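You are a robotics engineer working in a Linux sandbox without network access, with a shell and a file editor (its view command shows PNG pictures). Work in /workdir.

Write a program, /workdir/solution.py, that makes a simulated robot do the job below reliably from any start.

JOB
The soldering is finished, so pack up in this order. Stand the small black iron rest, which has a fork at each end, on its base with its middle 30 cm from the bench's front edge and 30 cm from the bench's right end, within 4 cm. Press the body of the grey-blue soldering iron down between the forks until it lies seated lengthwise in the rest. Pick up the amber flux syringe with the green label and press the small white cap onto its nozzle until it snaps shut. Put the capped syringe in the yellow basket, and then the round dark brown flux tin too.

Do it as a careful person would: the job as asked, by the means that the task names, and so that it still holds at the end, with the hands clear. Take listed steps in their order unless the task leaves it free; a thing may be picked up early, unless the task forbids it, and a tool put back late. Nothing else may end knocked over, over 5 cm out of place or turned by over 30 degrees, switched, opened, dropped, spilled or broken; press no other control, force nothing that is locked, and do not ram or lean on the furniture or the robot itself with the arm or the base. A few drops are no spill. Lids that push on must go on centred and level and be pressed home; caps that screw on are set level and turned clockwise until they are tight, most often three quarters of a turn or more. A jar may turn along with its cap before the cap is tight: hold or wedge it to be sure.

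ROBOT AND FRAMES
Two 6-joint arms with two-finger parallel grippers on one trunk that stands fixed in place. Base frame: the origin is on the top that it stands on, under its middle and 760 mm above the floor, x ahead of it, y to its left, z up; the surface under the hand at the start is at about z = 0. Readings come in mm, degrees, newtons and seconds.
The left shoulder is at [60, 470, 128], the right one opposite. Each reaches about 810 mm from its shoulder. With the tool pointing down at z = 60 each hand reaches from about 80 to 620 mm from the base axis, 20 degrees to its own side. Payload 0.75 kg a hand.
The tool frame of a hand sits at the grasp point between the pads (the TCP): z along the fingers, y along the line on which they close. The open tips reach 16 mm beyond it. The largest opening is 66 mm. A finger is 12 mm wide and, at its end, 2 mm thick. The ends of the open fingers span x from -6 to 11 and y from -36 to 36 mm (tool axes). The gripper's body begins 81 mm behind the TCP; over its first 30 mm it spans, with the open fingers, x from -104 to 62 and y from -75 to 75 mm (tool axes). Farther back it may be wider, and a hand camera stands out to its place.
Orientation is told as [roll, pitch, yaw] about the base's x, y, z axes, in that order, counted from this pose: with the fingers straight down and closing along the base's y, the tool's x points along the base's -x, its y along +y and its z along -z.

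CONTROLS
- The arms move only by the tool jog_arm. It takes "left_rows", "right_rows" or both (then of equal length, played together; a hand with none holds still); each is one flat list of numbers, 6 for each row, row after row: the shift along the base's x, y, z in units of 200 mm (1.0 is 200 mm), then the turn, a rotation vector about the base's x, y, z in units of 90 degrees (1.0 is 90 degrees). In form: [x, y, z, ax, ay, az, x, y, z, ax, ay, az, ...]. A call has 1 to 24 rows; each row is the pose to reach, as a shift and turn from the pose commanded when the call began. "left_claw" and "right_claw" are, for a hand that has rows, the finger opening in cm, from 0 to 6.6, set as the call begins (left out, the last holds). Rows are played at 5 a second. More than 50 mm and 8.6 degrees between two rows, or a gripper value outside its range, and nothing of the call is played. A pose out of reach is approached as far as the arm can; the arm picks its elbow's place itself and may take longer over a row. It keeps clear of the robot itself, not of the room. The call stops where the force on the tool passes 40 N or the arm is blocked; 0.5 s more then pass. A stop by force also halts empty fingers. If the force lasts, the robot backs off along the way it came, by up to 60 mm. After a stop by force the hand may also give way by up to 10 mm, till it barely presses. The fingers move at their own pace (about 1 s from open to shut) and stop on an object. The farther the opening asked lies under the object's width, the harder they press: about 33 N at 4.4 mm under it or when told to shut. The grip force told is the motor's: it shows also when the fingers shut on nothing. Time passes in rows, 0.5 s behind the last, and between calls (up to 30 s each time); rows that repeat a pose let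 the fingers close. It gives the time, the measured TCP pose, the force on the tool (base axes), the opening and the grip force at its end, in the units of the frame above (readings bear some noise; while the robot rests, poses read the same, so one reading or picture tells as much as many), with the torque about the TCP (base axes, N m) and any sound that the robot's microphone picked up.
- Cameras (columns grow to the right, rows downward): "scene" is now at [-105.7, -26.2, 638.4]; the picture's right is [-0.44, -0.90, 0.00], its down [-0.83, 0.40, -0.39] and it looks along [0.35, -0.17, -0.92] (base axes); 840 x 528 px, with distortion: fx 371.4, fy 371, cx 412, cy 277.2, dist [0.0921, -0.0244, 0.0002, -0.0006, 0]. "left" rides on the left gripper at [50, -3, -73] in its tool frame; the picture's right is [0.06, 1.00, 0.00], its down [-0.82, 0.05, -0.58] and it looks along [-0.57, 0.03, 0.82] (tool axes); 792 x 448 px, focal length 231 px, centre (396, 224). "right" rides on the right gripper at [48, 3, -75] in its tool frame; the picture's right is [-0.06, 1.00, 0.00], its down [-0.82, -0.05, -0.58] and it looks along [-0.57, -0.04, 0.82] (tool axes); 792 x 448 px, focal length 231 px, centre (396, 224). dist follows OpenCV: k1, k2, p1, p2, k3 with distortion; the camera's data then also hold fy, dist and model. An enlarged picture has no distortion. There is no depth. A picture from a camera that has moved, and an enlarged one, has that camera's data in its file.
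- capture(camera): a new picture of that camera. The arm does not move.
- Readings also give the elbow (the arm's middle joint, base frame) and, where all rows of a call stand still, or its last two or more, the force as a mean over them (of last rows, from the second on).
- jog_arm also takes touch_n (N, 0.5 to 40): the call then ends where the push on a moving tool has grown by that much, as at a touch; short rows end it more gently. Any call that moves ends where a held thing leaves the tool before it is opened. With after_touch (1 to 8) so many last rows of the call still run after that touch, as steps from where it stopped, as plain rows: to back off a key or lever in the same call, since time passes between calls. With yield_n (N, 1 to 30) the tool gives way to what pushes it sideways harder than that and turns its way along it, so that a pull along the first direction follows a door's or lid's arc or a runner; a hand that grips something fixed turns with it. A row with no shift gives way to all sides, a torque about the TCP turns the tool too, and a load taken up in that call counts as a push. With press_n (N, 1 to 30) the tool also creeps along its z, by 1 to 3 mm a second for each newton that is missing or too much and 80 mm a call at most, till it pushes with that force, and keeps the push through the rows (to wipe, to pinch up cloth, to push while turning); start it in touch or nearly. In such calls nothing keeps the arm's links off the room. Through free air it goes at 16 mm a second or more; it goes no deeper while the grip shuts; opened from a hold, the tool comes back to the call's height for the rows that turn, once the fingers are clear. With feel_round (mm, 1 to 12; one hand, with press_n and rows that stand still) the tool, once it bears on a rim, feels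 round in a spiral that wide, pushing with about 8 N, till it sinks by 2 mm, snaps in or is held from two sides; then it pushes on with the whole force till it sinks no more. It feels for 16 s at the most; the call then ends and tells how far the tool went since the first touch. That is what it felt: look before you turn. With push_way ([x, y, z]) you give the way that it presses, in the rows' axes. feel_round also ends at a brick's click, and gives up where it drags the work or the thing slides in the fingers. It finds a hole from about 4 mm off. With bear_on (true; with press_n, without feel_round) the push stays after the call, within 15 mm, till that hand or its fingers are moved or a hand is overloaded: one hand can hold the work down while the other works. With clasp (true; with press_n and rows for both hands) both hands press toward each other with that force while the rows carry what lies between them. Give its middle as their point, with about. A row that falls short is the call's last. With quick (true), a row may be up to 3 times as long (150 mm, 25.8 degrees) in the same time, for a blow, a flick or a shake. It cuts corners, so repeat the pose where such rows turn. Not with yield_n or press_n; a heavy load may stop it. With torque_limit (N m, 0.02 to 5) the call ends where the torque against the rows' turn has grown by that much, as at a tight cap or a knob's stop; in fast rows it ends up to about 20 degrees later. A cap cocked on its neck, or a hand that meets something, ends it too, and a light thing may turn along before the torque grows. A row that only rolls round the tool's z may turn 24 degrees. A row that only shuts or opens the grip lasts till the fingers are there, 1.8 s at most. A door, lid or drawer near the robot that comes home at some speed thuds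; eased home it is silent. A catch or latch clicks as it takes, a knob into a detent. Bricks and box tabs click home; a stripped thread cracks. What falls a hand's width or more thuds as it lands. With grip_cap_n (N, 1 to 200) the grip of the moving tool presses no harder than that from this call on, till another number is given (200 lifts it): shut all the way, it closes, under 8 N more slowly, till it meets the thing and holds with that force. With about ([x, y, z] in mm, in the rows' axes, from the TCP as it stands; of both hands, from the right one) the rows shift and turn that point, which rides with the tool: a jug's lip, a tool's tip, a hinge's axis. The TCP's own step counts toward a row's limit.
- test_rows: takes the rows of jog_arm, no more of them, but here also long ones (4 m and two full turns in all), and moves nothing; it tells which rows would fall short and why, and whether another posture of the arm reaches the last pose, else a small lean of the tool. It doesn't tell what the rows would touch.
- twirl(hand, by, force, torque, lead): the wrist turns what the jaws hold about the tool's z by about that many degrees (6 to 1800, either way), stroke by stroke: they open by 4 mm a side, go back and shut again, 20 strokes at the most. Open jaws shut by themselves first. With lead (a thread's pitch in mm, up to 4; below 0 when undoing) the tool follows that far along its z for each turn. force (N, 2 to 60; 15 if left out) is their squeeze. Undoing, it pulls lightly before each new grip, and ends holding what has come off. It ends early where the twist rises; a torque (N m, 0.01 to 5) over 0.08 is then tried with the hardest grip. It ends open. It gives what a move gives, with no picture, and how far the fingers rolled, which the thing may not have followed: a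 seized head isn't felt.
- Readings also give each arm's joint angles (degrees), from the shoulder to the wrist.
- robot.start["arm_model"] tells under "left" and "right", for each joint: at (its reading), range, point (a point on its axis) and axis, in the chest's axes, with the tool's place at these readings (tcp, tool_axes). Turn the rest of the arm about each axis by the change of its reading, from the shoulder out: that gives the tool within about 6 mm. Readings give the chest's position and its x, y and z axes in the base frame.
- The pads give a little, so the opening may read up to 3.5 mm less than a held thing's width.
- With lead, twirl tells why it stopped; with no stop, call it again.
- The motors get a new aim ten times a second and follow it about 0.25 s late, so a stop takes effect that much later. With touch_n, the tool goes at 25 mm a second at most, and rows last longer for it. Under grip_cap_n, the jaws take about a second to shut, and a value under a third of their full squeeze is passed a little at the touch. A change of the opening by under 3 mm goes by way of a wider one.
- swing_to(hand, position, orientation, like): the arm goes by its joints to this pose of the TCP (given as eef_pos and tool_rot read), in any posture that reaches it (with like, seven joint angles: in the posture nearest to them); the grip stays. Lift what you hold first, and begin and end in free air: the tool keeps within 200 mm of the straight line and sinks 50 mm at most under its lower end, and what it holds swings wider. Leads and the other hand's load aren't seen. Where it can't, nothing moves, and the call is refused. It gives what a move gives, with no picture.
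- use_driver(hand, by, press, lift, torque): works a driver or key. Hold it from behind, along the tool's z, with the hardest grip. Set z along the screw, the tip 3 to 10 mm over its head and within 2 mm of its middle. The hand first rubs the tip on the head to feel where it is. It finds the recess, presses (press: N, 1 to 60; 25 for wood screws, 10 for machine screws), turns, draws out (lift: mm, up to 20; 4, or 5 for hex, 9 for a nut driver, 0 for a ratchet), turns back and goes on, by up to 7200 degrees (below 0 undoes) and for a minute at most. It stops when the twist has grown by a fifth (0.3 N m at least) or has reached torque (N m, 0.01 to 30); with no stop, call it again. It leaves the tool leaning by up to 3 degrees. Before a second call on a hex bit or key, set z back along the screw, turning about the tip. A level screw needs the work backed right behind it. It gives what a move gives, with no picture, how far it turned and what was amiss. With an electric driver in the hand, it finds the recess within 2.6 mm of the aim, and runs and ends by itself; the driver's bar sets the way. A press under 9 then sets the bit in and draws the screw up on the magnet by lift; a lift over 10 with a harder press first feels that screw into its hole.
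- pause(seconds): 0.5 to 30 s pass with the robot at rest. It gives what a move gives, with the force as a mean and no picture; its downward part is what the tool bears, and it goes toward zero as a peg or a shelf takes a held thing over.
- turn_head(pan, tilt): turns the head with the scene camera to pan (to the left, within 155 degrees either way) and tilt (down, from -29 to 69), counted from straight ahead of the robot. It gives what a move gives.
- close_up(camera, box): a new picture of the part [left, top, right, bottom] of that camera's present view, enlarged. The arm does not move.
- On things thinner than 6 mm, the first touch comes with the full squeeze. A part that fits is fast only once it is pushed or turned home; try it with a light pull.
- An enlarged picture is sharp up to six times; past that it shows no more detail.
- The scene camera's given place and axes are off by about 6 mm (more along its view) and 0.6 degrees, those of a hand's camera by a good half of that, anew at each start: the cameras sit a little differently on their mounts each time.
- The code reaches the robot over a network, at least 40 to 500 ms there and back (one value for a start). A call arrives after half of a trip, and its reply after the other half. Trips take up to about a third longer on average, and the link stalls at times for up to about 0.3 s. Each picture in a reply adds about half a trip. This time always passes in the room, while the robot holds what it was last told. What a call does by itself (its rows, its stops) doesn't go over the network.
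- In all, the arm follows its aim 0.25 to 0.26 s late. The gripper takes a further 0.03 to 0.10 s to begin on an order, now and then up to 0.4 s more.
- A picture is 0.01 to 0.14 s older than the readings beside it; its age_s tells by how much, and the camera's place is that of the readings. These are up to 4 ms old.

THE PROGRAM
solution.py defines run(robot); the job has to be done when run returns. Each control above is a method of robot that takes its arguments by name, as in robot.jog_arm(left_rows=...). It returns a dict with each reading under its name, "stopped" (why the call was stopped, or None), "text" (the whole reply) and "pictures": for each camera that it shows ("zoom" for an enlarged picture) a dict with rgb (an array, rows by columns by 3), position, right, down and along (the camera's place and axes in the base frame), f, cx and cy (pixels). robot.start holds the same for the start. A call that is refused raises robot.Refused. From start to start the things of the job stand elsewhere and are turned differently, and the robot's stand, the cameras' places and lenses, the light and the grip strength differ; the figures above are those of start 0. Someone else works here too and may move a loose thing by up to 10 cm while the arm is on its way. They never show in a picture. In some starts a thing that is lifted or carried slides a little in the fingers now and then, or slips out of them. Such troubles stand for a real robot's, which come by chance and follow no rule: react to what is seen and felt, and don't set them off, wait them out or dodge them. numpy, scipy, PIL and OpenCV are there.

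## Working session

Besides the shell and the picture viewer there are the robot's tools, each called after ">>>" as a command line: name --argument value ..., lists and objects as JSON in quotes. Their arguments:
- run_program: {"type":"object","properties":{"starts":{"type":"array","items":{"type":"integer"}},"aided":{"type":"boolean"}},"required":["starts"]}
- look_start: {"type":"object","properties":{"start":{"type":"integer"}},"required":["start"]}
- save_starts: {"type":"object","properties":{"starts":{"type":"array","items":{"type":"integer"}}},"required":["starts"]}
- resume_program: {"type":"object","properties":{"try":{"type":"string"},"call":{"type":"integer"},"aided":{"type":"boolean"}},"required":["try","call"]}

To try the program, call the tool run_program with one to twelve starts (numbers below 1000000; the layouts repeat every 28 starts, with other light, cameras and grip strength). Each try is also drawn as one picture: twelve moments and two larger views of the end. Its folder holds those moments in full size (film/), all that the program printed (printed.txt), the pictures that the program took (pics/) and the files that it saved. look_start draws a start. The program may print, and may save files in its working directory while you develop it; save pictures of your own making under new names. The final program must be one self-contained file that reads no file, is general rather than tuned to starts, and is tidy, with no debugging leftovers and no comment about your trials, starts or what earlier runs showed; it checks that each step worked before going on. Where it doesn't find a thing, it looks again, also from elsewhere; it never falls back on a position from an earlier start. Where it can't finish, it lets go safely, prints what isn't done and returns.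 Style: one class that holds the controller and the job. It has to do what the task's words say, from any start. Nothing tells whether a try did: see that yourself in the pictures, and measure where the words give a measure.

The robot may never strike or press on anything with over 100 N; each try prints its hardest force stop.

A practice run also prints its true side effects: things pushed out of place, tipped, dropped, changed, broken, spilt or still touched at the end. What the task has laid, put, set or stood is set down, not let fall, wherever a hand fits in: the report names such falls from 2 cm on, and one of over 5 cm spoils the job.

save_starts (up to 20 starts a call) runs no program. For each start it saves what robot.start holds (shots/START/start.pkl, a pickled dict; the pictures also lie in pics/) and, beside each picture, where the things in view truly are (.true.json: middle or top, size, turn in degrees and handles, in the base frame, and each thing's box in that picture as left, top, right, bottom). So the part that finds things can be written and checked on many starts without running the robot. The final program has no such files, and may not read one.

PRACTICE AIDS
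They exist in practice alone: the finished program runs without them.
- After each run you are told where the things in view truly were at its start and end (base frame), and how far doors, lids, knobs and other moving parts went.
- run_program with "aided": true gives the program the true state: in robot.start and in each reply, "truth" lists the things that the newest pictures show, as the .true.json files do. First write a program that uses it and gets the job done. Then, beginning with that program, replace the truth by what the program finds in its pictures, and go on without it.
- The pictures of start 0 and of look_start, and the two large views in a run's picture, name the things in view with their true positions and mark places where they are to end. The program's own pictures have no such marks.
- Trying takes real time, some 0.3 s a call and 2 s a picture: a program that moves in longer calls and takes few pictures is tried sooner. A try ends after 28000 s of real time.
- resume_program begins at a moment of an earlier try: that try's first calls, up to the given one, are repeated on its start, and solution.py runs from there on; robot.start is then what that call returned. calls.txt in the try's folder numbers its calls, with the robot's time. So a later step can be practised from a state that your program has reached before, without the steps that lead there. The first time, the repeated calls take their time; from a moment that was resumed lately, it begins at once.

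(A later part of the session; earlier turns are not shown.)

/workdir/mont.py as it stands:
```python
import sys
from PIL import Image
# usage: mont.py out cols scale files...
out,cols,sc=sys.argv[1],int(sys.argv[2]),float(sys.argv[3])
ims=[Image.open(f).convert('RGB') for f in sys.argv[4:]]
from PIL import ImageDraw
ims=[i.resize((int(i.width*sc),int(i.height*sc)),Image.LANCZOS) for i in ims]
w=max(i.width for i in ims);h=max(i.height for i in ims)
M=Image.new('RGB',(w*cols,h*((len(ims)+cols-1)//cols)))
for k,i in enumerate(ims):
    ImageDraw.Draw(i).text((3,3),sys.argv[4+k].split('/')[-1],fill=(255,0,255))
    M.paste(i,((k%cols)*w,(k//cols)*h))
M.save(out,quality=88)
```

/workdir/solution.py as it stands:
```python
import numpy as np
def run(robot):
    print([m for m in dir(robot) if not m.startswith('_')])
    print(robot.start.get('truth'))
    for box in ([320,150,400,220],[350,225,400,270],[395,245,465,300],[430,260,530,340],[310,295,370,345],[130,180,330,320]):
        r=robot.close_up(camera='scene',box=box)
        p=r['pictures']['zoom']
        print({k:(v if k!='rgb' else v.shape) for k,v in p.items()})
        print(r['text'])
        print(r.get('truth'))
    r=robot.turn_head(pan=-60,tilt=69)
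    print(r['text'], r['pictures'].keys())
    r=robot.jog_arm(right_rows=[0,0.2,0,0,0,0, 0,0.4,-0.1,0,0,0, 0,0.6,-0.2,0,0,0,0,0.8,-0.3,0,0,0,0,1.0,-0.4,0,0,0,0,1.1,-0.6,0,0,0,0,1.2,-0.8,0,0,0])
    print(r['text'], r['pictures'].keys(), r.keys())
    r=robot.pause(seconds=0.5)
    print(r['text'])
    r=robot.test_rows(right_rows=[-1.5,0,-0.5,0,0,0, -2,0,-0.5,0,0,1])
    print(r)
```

```bash
mkdir -p /workdir/dev && cd /workdir && cat > dev/base.py <<'E'
import numpy as np, pickle, time
from scipy.spatial.transform import Rotation as Rot
R0=np.diag([-1.,1,-1])
def ori(yaw,pitch=0,roll=0):
    return Rot.from_euler('xyz',[roll,pitch,yaw],degrees=True).as_matrix()@R0
class B:
    def __init__(s,robot):
        s.r=robot; s.s=dict(robot.start); s.log=[]; s.truth={}
        s.note(robot.start,'start',{})
    def note(s,r,name,kw):
        for t in r.get('truth',[]) or []: s.truth[t['name']]=t
        s.s.update({k:v for k,v in r.items() if k not in('pictures','truth')})
        s.log.append(dict(name=name,kw=kw,state={k:v for k,v in s.s.items() if k not in('pictures','truth')},truth=r.get('truth'),pics={c:{k:v for k,v in p.items() if k!='rgb'} for c,p in r.get('pictures',{}).items()}))
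    def call(s,name,**kw):
        r=getattr(s.r,name)(**kw); s.note(r,name,kw); return r
    def pose(s,h):
        e=s.s[h+'_tool_rot']; return np.array(s.s[h+'_eef_pos'],float),ori(e[2],e[1],e[0])
    def jog(s,h,dp,rv=(0,0,0),step=30,astep=8,hold=0,**kw):
        dp=np.array(dp,float); rv=np.array(rv,float)
        n=max(1,int(np.ceil(max(np.linalg.norm(dp)/step,np.linalg.norm(rv)/astep))))
        k=0
        while k<n:
            m=min(24-hold,n-k)
            rows=[np.r_[dp/200,rv/90]*min(i+1,m)/n for i in range(m+hold)]
            r=s.call('jog_arm',**{h+'_rows':[float(v) for v in np.ravel(rows)]},**kw)
            k+=m
            if r['stopped']: print('STOP',r['stopped']); break
        return r
    def go(s,h,p,R=None,fix=1,**kw):
        for i in range(1+fix):
            p0,Ra=s.pose(h)
            if R is None: R=Ra
            r=s.jog(h,np.array(p)-p0,Rot.from_matrix(R@Ra.T).as_rotvec(degrees=True),hold=2,**kw)
            p1,Rb=s.pose(h)
            print(' go',h,np.round(p,1),'err',np.round(p1-p,1),np.round(Rot.from_matrix(Rb@R.T).as_rotvec(degrees=True),1),'F',s.s[h+'_wrist_force'],'t',s.s['time'])
            if r['stopped']: break
        return r
    def grip(s,h,w,**kw):
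        return s.call('jog_arm',**{h+'_rows':[0.]*12,h+'_claw':w/10},**kw)
    def save(s): pickle.dump(s.log,open('log.pkl','wb'))
E
cat dev/base.py > solution.py; cat >> solution.py <<'E'
def run(robot):
    b=B(robot)
    for pan in (-90,90,0):
        b.call('turn_head',pan=pan,tilt=69); b.call('capture',camera='scene')
        print(pan,b.log[-1]['pics']['scene']['position'])
    print(b.truth.get('burnt flux tin'))
    b.go('right',[200,-150,280],ori(0))
    b.go('left',[200,130,270],ori(-90,-55))
    for yaw in (0,90,180):
        b.go('right',[200,-150,280],ori(yaw),fix=0)
        b.call('close_up',camera='left',box=[296,100,496,300])
    b.grip('right',18)
    b.call('close_up',camera='left',box=[296,100,496,300])
    b.go('right',[200,-150,280],ori(90),fix=0)
    b.call('close_up',camera='left',box=[296,100,496,300])
    b.call('capture',camera='left')
    b.call('capture',camera='scene')
    b.save()
E
```

```text
(no output)
```

>>> run_program --starts '[11]' --aided true

```text
start 11: the program ran to its end; ended at 42 s after 22 calls; force stops 0; side effects: none; picture: runs/005_start11/film.png
truly, at the start (base frame, mm): soldering iron rest middle [207.0, -134.0, 14.0], turned -77.0 degrees; cordless soldering iron middle [-69.0, -308.0, 9.0], turned -62.0 degrees; iron rest top [208.0, -140.0, 18.0], turned -77.0 degrees; flux syringe middle [21.0, -166.0, 9.0], turned -81.0 degrees; yellow basket middle [175.0, 120.0, 47.0], turned -90.0 degrees; power bank button middle [264.0, -395.0, 19.0], slid to -0.0 (shut 0.0, open 2.0); yellow tester screwdriver middle [308.0, 471.0, 9.0], turned 40.0 degrees; wireless power bank middle [345.0, -370.0, 9.0], turned -90.0 degrees; green precision screwdriver middle [375.0, 421.0, 10.0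], turned -6.0 degrees; yellow precision screwdriver middle [371.0, 465.0, 10.0], turned -156.0 degrees; black SIM tray middle [361.0, 480.0, 3.0], turned 118.0 degrees; charger power button middle [327.0, -282.0, 25.0], slid to -0.0 (shut 0.0, open 2.0); thin grey flex strip middle [370.0, 400.0, 3.0], turned -16.0 degrees; battery charger plug middle [540.0, -330.0, 110.0], turned -90.0 degrees; charging board middle [180.0, -370.0, 3.0], turned -90.0 degrees; blue rear housing middle [326.0, 590.0, 10.0], turned 48.0 degrees
truly, at the end (base frame, mm): soldering iron rest middle [207.0, -134.0, 14.0], turned -77.0 degrees; cordless soldering iron middle [-69.0, -308.0, 9.0], turned -62.0 degrees; iron rest top [208.0, -140.0, 18.0], turned -77.0 degrees; flux syringe middle [21.0, -166.0, 9.0], turned -81.0 degrees; yellow basket middle [175.0, 120.0, 47.0], turned -90.0 degrees; burnt flux tin middle [-102.0, 57.0, 5.0], turned 118.0 degrees; dark rubber block middle [176.0, 116.0, 101.0], turned -87.0 degrees; long tweezers middle [194.0, 196.0, 98.0], turned -92.0 degrees; black wallet middle [146.0, 67.0, 104.0], turned -84.0 degrees; swab carton middle [182.0, 110.0, 49.0], turned -93.0 degrees; blue pry tool middle [155.0, 144.0, 9.0], turned -90.0 degrees; hot plate power button middle [343.0, 48.0, 31.0], slid to -0.0 (shut 0.0, open 2.0); hot plate dial middle [335.0, -78.0, 28.0], turned to -50.0 degrees (shut -50.0, open 50.0); syringe cap middle [120.0, -100.0, 6.0], turned -90.0 degrees; gold back cover middle [330.0, 155.0, 3.0], turned -4.0 degrees; charger power button middle [327.0, -282.0, 25.0], slid to -0.0 (shut 0.0, open 2.0)
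truly, parts that move: power bank button slides from 0 (shut) to 2 (open) mm: -0 at the start, -0 to -0 on the way, -0 at the end; charger power button slides from 0 (shut) to 2 (open) mm: -0 at the start, -0 to -0 on the way, -0 at the end; hot plate dial turns from -50 (shut) to 50 (open) degrees: -50 at the start, -50 to -50 on the way, -50 at the end; charger lid turns from 0 (shut) to 105 (open) degrees: -0 at the start, -0 to -0 on the way, -0 at the end; hot plate power button slides from 0 (shut) to 2 (open) mm: -0 at the start, -0 to -0 on the way, -0 at the end
-90 [-160.1  -58.   636.7]
90 [-160.1   58.1  636.7]
0 [-101.9   -0.   636.7]
{'name': 'burnt flux tin', 'centre': [-102.0, 57.0, 5.0], 'size': [53.0, 52.0, 10.0], 'yaw': 118.0, 'tilt': 0, 'foot_top_z': [0.0, 10.0]}
 go right [ 200 -150  280] err [-4.2 -2.  -4.1] [-0.8 -0.   0.2] F [-4.5, -12.4, -7.4] t 13.9
 go right [ 200 -150  280] err [-0.4  1.5  0.1] [-0.  -0.3 -0.2] F [-5.4, -11.5, -9.8] t 15.4
 go left [200 130 270] err [1.3 3.3 3.4] [-0.6  0.2  0.2] F [0.9, 0.5, 6.3] t 19.4
 go left [200 130 270] err [-1.4 -0.2 -1.8] [0.3 0.3 0. ] F [-0.3, 5.7, 0.5] t 21.1
 go right [ 200 -150  280] err [1.4 1.4 0.9] [ 0.2 -0.2  0.1] F [-0.2, 1.2, 2.8] t 22.7
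 go right [ 200 -150  280] err [ 1.5 -1.3  0.5] [-0.4  0.8 -0.3] F [-3.5, -7.3, -5.9] t 27.3
 go right [ 200 -150  280] err [ 1.1 -0.8  0.7] [-0.5  0.8  0.1] F [0.4, -0.2, 1.7] t 31.9
 go right [ 200 -150  280] err [-0.2  0.8  0.7] [-0.6 -0.2  0.5] F [0.4, -1.1, -0.9] t 39.4
```

```bash
cd /workdir && ls runs/005_start11/pics/*.png; python3 mont.py pics/a.jpg 3 0.62 $(ls runs/005_start11/pics/*.png | tail -n +4 | grep -v _left)
```

```text
runs/005_start11/pics/000_left.png
runs/005_start11/pics/000_right.png
runs/005_start11/pics/000_scene.png
runs/005_start11/pics/002_scene.png
runs/005_start11/pics/004_scene.png
runs/005_start11/pics/006_scene.png
runs/005_start11/pics/014_zoom.png
runs/005_start11/pics/017_zoom.png
runs/005_start11/pics/019_zoom.png
runs/005_start11/pics/022_zoom.png
runs/005_start11/pics/025_zoom.png
runs/005_start11/pics/026_left.png
runs/005_start11/pics/027_scene.png
```

View /workdir/pics/a.jpg

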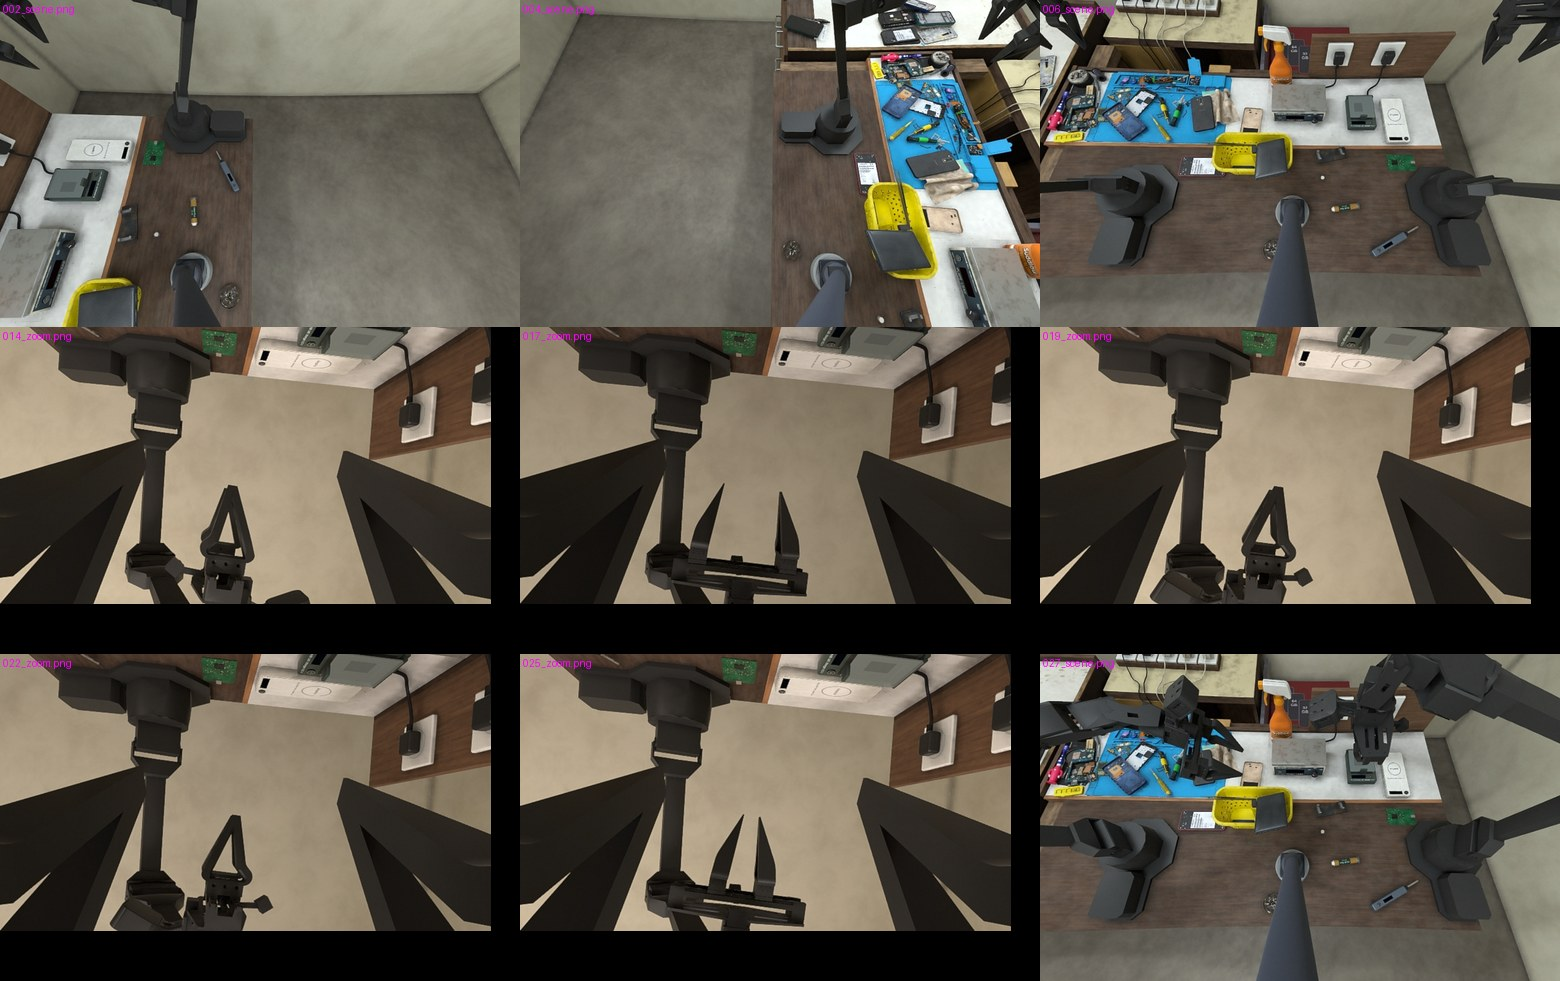

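```bash
cd /workdir && cat > dev/util.py <<'E'
import numpy as np, json, cv2, pickle
def load(path):
    p=json.load(open(path[:-4]+'.json'))
    for k in ('position','right','down','along','dist'):
        if k in p: p[k]=np.array(p[k],float)
    p['rgb']=cv2.imread(path)[:,:,::-1].copy()
    return p
def proj(p,P):
    P=np.asarray(P,float)-p['position']
    z=P@p['along']; x=P@p['right']/z; y=P@p['down']/z
    if 'dist' in p:
        k1,k2,p1,p2,k3=p['dist']; r=x*x+y*y; g=1+r*(k1+r*(k2+r*k3))
        x,y=x*g+2*p1*x*y+p2*(r+2*x*x), y*g+p1*(r+2*y*y)+2*p2*x*y
    return np.stack([p['f']*x+p['cx'],p.get('fy',p['f'])*y+p['cy']],-1)
def warp(p,P):
    uv=proj(p,P).astype(np.float32)
    return cv2.remap(p['rgb'],uv[...,0]-.5,uv[...,1]-.5,cv2.INTER_LINEAR)
def save(f,im): cv2.imwrite(f,np.ascontiguousarray(im[:,:,::-1]) if im.ndim==3 else im)
E
cat > /tmp/g.py <<'E'
import sys; sys.path.insert(0,'dev')
from util import *
out=[]
for n in ('014','017','025'):
    p=load(f'runs/005_start11/pics/{n}_zoom.png')
    X,Z=np.meshgrid(np.arange(90,310,1/2.4),np.arange(440,240,-1/2.4))
    im=warp(p,np.stack([X,X*0-150,Z],-1))
    im=(255*(im/255.)**.55).astype(np.uint8)
    for k in range(0,530,24): 
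        im[:,k:k+1]=im[:,k:k+1]//2+np.array([0,100,0],np.uint8)*(k%120==0); im[k:k+1]=im[k:k+1]//2+np.array([0,100,0],np.uint8)*(k%120==0)
    out.append(im)
save('pics/a.jpg',np.hstack(out))
E
python3 /tmp/g.py
```

```text
(no output)
```

View /workdir/pics/a.jpg

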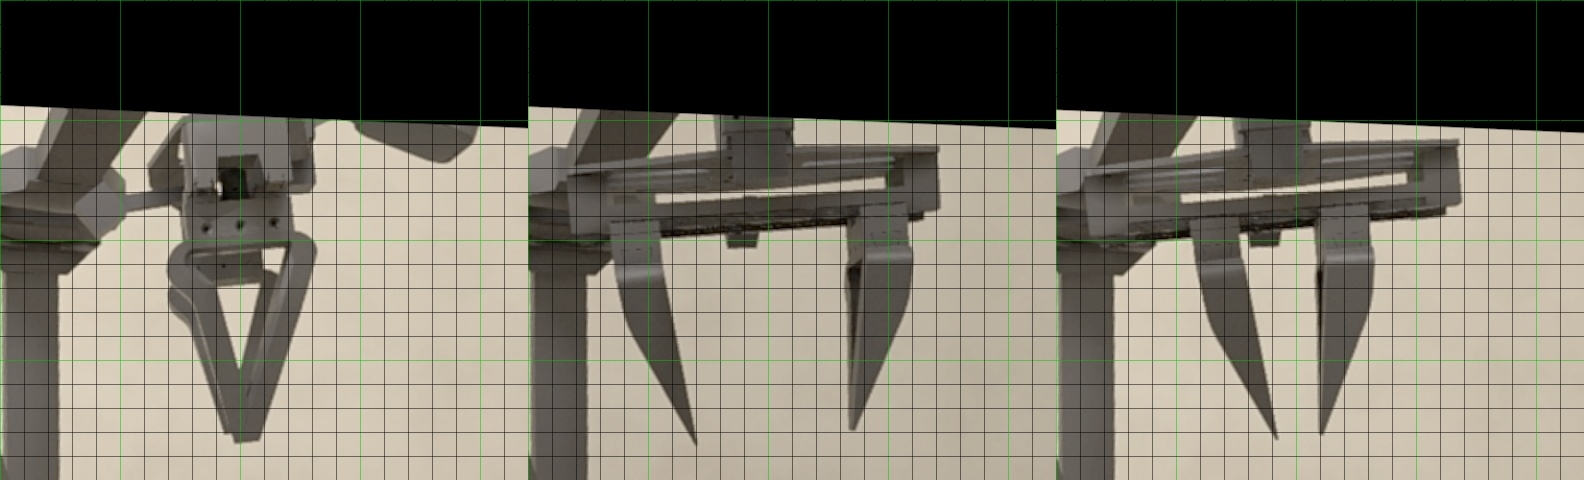

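```bash
cd /workdir
cat dev/base.py > solution.py; cat >> solution.py <<'E'
def run(robot):
    b=B(robot)
    b.call('turn_head',pan=-90,tilt=69); b.call('capture',camera='scene')
    b.call('turn_head',pan=90,tilt=69); b.call('capture',camera='scene')
    b.call('turn_head',pan=0,tilt=69); p=b.call('capture',camera='scene')['pictures']['scene']
    for x in (260,480):
        for y in (170,310):
            b.call('close_up',camera='scene',box=[x,y,x+240,y+151])
    T=b.truth; o=np.array(T['flux syringe']['centre'])-[121,-166,9]
    def see(p,yaw,pitch=0,h='right'):
        b.go(h,p,ori(yaw,pitch),fix=0); b.call('capture',camera=h)
    g=np.array([240,-220,0])+o
    for z,yaw in ((160,0),(90,0),(45,0),(90,45),(90,90),(90,135),(90,90),(90,45),(90,0),(90,-45)):
        see(g+[0,0,z],yaw)
    see(g+[0,0,140],45)
    for n in ('soldering iron rest','syringe cap','flux syringe','cordless soldering iron'):
        t=T.get(n,dict(centre=np.array([220,-100,6])+o,yaw=90))
        c=np.array(t['centre']); az=np.degrees(np.arctan2(c[1]+470,c[0]-60))
        yaw=(t['yaw']-az+90)%180-90+az
        if n.startswith('cord') and np.hypot(c[1]+470,c[0]-60)<200: continue
        see([c[0],c[1],110],yaw); see([c[0],c[1],60],yaw); b.jog('right',[0,0,50])
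    b.save()
E
sed -i "s/^            print(' go'/            0 and print(' go'/" solution.py
```

```text
(no output)
```

>>> run_program --starts '[0,5,8]' --aided true

```text
start 0: the program ran to its end; ended at 64 s after 52 calls; force stops 0; side effects: none; picture: runs/006_start0/film.png
truly, at the start (base frame, mm): soldering iron rest middle [365.0, -118.0, 14.0], turned 167.0 degrees; cordless soldering iron middle [32.0, -224.0, 9.0], turned 97.0 degrees; iron rest top [359.0, -117.0, 18.0], turned 167.0 degrees; flux syringe middle [121.0, -166.0, 9.0], turned -81.0 degrees; yellow basket middle [275.0, 120.0, 47.0], turned -90.0 degrees; burnt flux tin middle [115.0, 11.0, 5.0], turned -12.0 degrees; yellow tester screwdriver middle [408.0, 471.0, 9.0], turned 40.0 degrees; green precision screwdriver middle [475.0, 421.0, 10.0], turned -6.0 degrees; power bank button middle [364.0, -395.0, 19.0], slid to -0.0 (shut 0.0, open 2.0); charging board middle [280.0, -370.0, 3.0], turned -90.0 degrees; yellow precision screwdriver middle [471.0, 465.0, 10.0], turned -156.0 degrees; black SIM tray middle [461.0, 480.0, 3.0], turned 118.0 degrees; thin grey flex strip middle [470.0, 400.0, 3.0], turned -16.0 degrees; blue rear housing middle [426.0, 590.0, 10.0], turned 48.0 degrees; silver SIM tray middle [512.0, 437.0, 3.0], turned -134.0 degrees; volume key middle [517.0, 508.0, 3.0], turned 86.0 degrees
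truly, at the end (base frame, mm): soldering iron rest middle [365.0, -118.0, 14.0], turned 167.0 degrees; cordless soldering iron middle [32.0, -224.0, 9.0], turned 97.0 degrees; iron rest top [359.0, -117.0, 18.0], turned 167.0 degrees; flux syringe middle [121.0, -166.0, 9.0], turned -81.0 degrees; yellow basket middle [275.0, 120.0, 47.0], turned -90.0 degrees; burnt flux tin middle [115.0, 11.0, 5.0], turned -12.0 degrees; soldering iron power button middle [41.0, -291.0, 18.0], slid to -0.0 (shut 0.0, open 2.0); syringe cap middle [220.0, -100.0, 6.0], turned -90.0 degrees; yellow tester screwdriver middle [408.0, 471.0, 9.0], turned 40.0 degrees; green precision screwdriver middle [475.0, 421.0, 10.0], turned -6.0 degrees; yellow precision screwdriver middle [471.0, 465.0, 10.0], turned -156.0 degrees; black SIM tray middle [461.0, 480.0, 3.0], turned 118.0 degrees; thin grey flex strip middle [470.0, 400.0, 3.0], turned -16.0 degrees; blue rear housing middle [426.0, 590.0, 10.0], turned 48.0 degrees; silver SIM tray middle [512.0, 437.0, 3.0], turned -134.0 degrees; blue repair mat middle [499.0, 473.0, 5.0], turned -90.0 degrees
truly, parts that move: power bank button slides from 0 (shut) to 2 (open) mm: -0 at the start, -0 to -0 on the way, -0 at the end; charger power button slides from 0 (shut) to 2 (open) mm: -0 at the start, -0 to -0 on the way, -0 at the end; soldering iron power button slides from 0 (shut) to 2 (open) mm: -0 at the start, -0 to -0 on the way, -0 at the end; hot plate dial turns from -50 (shut) to 50 (open) degrees: -50 at the start, -50 to -50 on the way, -50 at the end; charger lid turns from 0 (shut) to 105 (open) degrees: -0 at the start, -0 to -0 on the way, -0 at the end; hot plate power button slides from 0 (shut) to 2 (open) mm: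 -0 at the start, -0 to -0 on the way, -0 at the end

start 5: the program ran to its end; ended at 51 s after 47 calls; force stops 0; side effects: none; picture: runs/006_start5/film.png
truly, at the start (base frame, mm): soldering iron rest middle [230.0, -236.0, 14.0], turned 88.0 degrees; repair bench top [194.0, 17.0, 0.0], turned -90.0 degrees; cordless soldering iron middle [-85.0, -354.0, 9.0], turned 14.0 degrees; iron rest top [230.0, -230.0, 18.0], turned 88.0 degrees; flux syringe middle [21.0, -266.0, 9.0], turned -81.0 degrees; yellow basket middle [175.0, 20.0, 47.0], turned -90.0 degrees; burnt flux tin middle [-93.0, -105.0, 5.0], turned 144.0 degrees; battery charger plug middle [540.0, -430.0, 110.0], turned -90.0 degrees; charger power button middle [327.0, -382.0, 25.0], slid to -0.0 (shut 0.0, open 2.0); charger lid middle [386.0, -349.0, 33.0], turned to -0.0 degrees (shut 0.0, open 105.0); wireless power bank middle [345.0, -470.0, 9.0], turned -90.0 degrees; power bank button middle [264.0, -495.0, 19.0], slid to -0.0 (shut 0.0, open 2.0); battery charger middle [375.0, -350.0, 14.0], turned -90.0 degrees; blue rear housing middle [326.0, 490.0, 10.0], turned 48.0 degrees; battery charger cord middle [502.0, -414.0, 23.0]; screen hot plate plug middle [540.0, -260.0, 110.0], turned -90.0 degrees
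truly, at the end (base frame, mm): soldering iron rest middle [230.0, -236.0, 14.0], turned 88.0 degrees; repair bench top [194.0, 17.0, 0.0], turned -90.0 degrees; cordless soldering iron middle [-85.0, -354.0, 9.0], turned 14.0 degrees; iron rest top [230.0, -230.0, 18.0], turned 88.0 degrees; flux syringe middle [21.0, -266.0, 9.0], turned -81.0 degrees; yellow basket middle [175.0, 20.0, 47.0], turned -90.0 degrees; burnt flux tin middle [-93.0, -105.0, 5.0], turned 144.0 degrees; syringe cap middle [120.0, -200.0, 6.0], turned -90.0 degrees; soldering iron power button middle [-150.0, -370.0, 18.0], slid to -0.0 (shut 0.0, open 2.0); black wallet middle [146.0, -33.0, 104.0], turned -84.0 degrees; charging board middle [180.0, -470.0, 3.0], turned -90.0 degrees; glue carton middle [180.0, -32.0, 49.0], turned -86.0 degrees; blue rear housing middle [326.0, 490.0, 10.0], turned 48.0 degrees; dark rubber block middle [176.0, 16.0, 101.0], turned -87.0 degrees; swab carton middle [182.0, 10.0, 49.0], turned -93.0 degrees; black and silver mid-frame middle [400.0, 469.0, 5.0], turned -26.0 degrees
truly, parts that move: charger power button slides from 0 (shut) to 2 (open) mm: -0 at the start, -0 to -0 on the way, -0 at the end; charger lid turns from 0 (shut) to 105 (open) degrees: -0 at the start, -0 to -0 on the way, -0 at the end; power bank button slides from 0 (shut) to 2 (open) mm: -0 at the start, -0 to -0 on the way, -0 at the end; hot plate dial turns from -50 (shut) to 50 (open) degrees: -50 at the start, -50 to -50 on the way, -50 at the end; hot plate power button slides from 0 (shut) to 2 (open) mm: -0 at the start, -0 to -0 on the way, -0 at the end; soldering iron power button slides from 0 (shut) to 2 (open) mm: -0 at the start, -0 to -0 on the way, -0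 at the end

start 8: the program ran to its end; ended at 51 s after 47 calls; force stops 0; side effects: none; picture: runs/006_start8/film.png
truly, at the start (base frame, mm): soldering iron rest middle [296.0, -154.0, 14.0], turned 5.0 degrees; repair bench top [294.0, 67.0, 0.0], turned -90.0 degrees; cordless soldering iron middle [81.0, -313.0, 9.0], turned -18.0 degrees; iron rest top [302.0, -153.0, 18.0], turned 5.0 degrees; flux syringe middle [121.0, -216.0, 9.0], turned -81.0 degrees; yellow basket middle [275.0, 70.0, 47.0], turned -90.0 degrees; burnt flux tin middle [130.0, -64.0, 5.0], turned 16.0 degrees; yellow tester screwdriver middle [408.0, 421.0, 9.0], turned 40.0 degrees; power bank button middle [364.0, -445.0, 19.0], slid to -0.0 (shut 0.0, open 2.0); blue rear housing middle [426.0, 540.0, 10.0], turned 48.0 degrees; charging board middle [280.0, -420.0, 3.0], turned -90.0 degrees; wireless power bank middle [445.0, -420.0, 9.0], turned -90.0 degrees; black SIM tray middle [461.0, 430.0, 3.0], turned 118.0 degrees; green precision screwdriver middle [475.0, 371.0, 10.0], turned -6.0 degrees; charger power button middle [427.0, -332.0, 25.0], slid to -0.0 (shut 0.0, open 2.0); yellow precision screwdriver middle [471.0, 415.0, 10.0], turned -156.0 degrees
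truly, at the end (base frame, mm): soldering iron rest middle [296.0, -154.0, 14.0], turned 5.0 degrees; repair bench top [294.0, 67.0, 0.0], turned -90.0 degrees; cordless soldering iron middle [81.0, -313.0, 9.0], turned -18.0 degrees; iron rest top [302.0, -153.0, 18.0], turned 5.0 degrees; flux syringe middle [121.0, -216.0, 9.0], turned -81.0 degrees; yellow basket middle [275.0, 70.0, 47.0], turned -90.0 degrees; burnt flux tin middle [130.0, -64.0, 5.0], turned 16.0 degrees; soldering iron power button middle [17.0, -292.0, 18.0], slid to -0.0 (shut 0.0, open 2.0); syringe cap middle [220.0, -150.0, 6.0], turned -90.0 degrees; black wallet middle [246.0, 17.0, 104.0], turned -84.0 degrees; charging board middle [280.0, -420.0, 3.0], turned -90.0 degrees; amber tape roll middle [253.0, 18.0, 30.0], turned -88.0 degrees; glue carton middle [280.0, 18.0, 49.0], turned -86.0 degrees; dark rubber block middle [276.0, 66.0, 101.0], turned -87.0 degrees; charger power button middle [427.0, -332.0, 25.0], slid to -0.0 (shut 0.0, open 2.0); swab carton middle [282.0, 60.0, 49.0], turned -93.0 degrees
truly, parts that move: power bank button slides from 0 (shut) to 2 (open) mm: -0 at the start, -0 to -0 on the way, -0 at the end; charger power button slides from 0 (shut) to 2 (open) mm: -0 at the start, -0 to -0 on the way, -0 at the end; soldering iron power button slides from 0 (shut) to 2 (open) mm: -0 at the start, -0 to -0 on the way, -0 at the end; hot plate dial turns from -50 (shut) to 50 (open) degrees: -50 at the start, -50 to -50 on the way, -50 at the end; charger lid turns from 0 (shut) to 105 (open) degrees: -0 at the start, -0 to -0 on the way, -0 at the end; hot plate power button slides from 0 (shut) to 2 (open) mm: -0 at the start, -0 to -0 on the way, -0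 at the end
```

```bash
cd /workdir && ls runs/006_start0/pics/*.png | xargs -n1 basename | tr '\n' ' '; python3 mont.py pics/a.jpg 3 0.66 $(ls runs/006_start0/pics/*_right.png | sed -n '3p;4p;6p;12,13p;15p;17,19p')
```

```text
000_left.png 000_right.png 000_scene.png 002_scene.png 004_scene.png 006_scene.png 007_zoom.png 008_zoom.png 009_zoom.png 010_zoom.png 012_right.png 015_right.png 017_right.png 019_right.png 022_right.png 024_right.png 027_right.png 029_right.png 032_right.png 034_right.png 037_right.png 039_right.png 041_right.png 046_right.png 048_right.png 052_right.png 054_right.png 058_right.png 060_right.png 
```

View /workdir/pics/a.jpg

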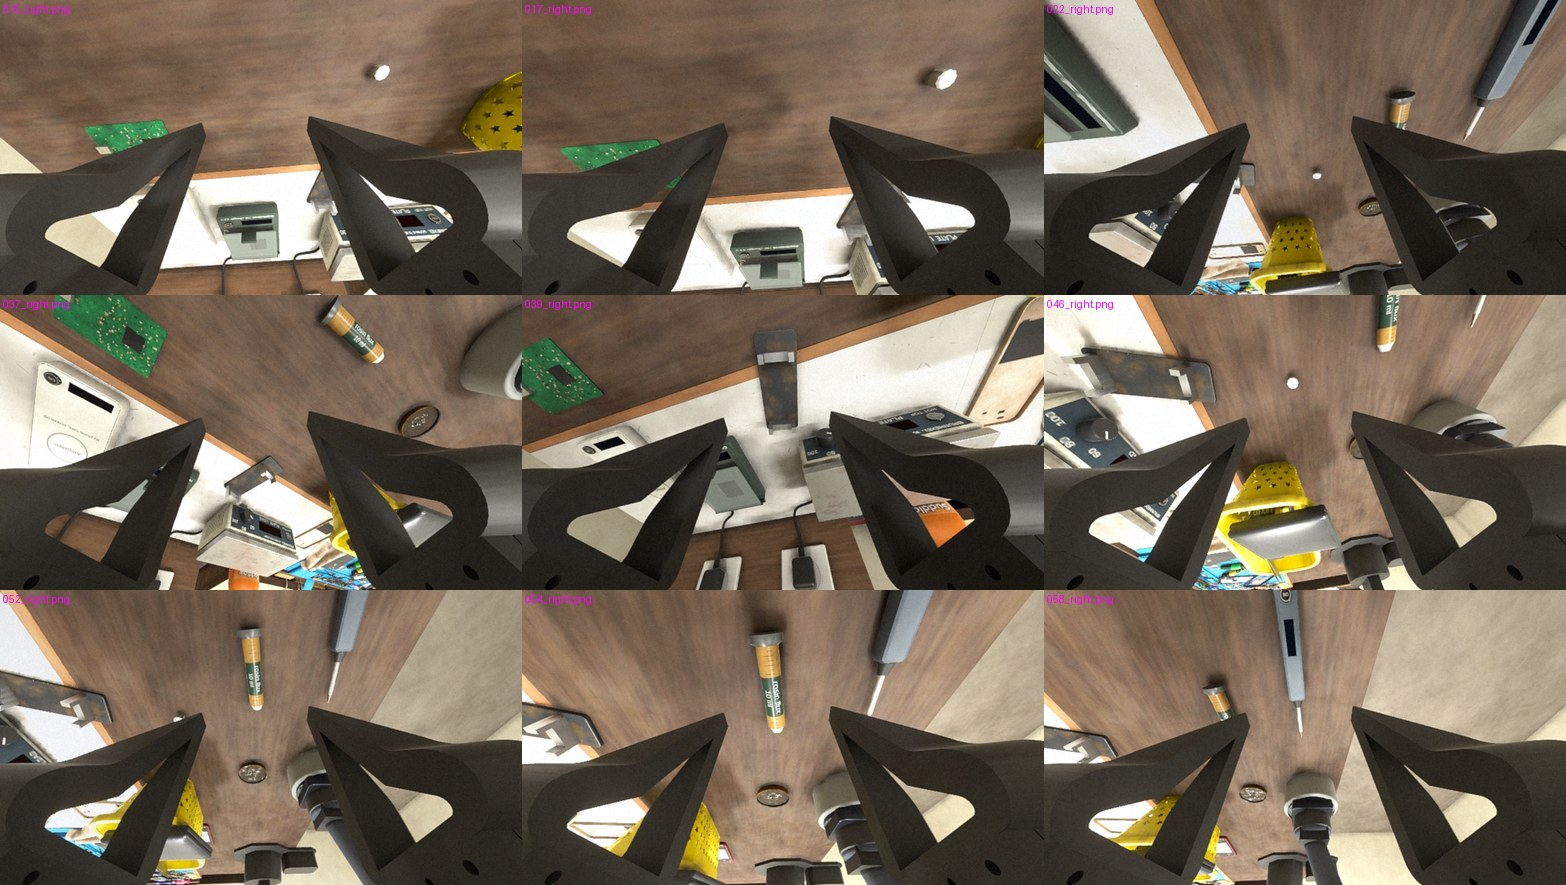

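```bash
cd /workdir && cat > dev/reg0.py <<'E'
import sys,glob; sys.path.insert(0,'dev')
from util import *
from scipy.spatial.transform import Rotation as Rot
from scipy.optimize import least_squares
run=sys.argv[1]
S=1.0
X,Y=np.meshgrid(np.arange(-170,480,S),np.arange(-620,300,S),indexing='ij')
P=np.stack([X,Y,X*0],-1)
def inside(p,P,m=2):
    uv=proj(p,P); h,w=p['rgb'].shape[:2]
    return (uv[...,0]>m)&(uv[...,0]<w-m)&(uv[...,1]>m)&(uv[...,1]<h-m)&((P-p['position'])@p['along']>10)
M=warp(load(run+'/pics/006_scene.png'),P)
M0=M.copy()
for f in sorted(glob.glob(run+'/pics/*zoom.png')):
    p=load(f); p['rgb']=cv2.GaussianBlur(p['rgb'],(0,0),.7); k=inside(p,P); M[k]=warp(p,P)[k]
def bp(im,a=1.2,b=6):
    g=np.log(im.astype(np.float32).mean(-1)+8)
    d=cv2.GaussianBlur(g,(0,0),a)-cv2.GaussianBlur(g,(0,0),b)
    return d/np.sqrt(cv2.GaussianBlur(d*d,(0,0),8)+.004**2)
v=lambda a:np.repeat(np.clip(128+50*a,0,255).astype(np.uint8)[...,None],3,-1)
p=load(run+'/pics/'+sys.argv[2]+'_right.png'); H=warp(p,P); H[~inside(p,P)]=0
c=(slice(150,560),slice(130,650))
save('pics/a.jpg',np.vstack([np.hstack([M0[c],M[c],H[c]]),np.hstack([v(bp(M0))[c],v(bp(M))[c],v(bp(H))[c]])]))
E
python3 dev/reg0.py runs/006_start0 015
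```

```text
(no output)
```

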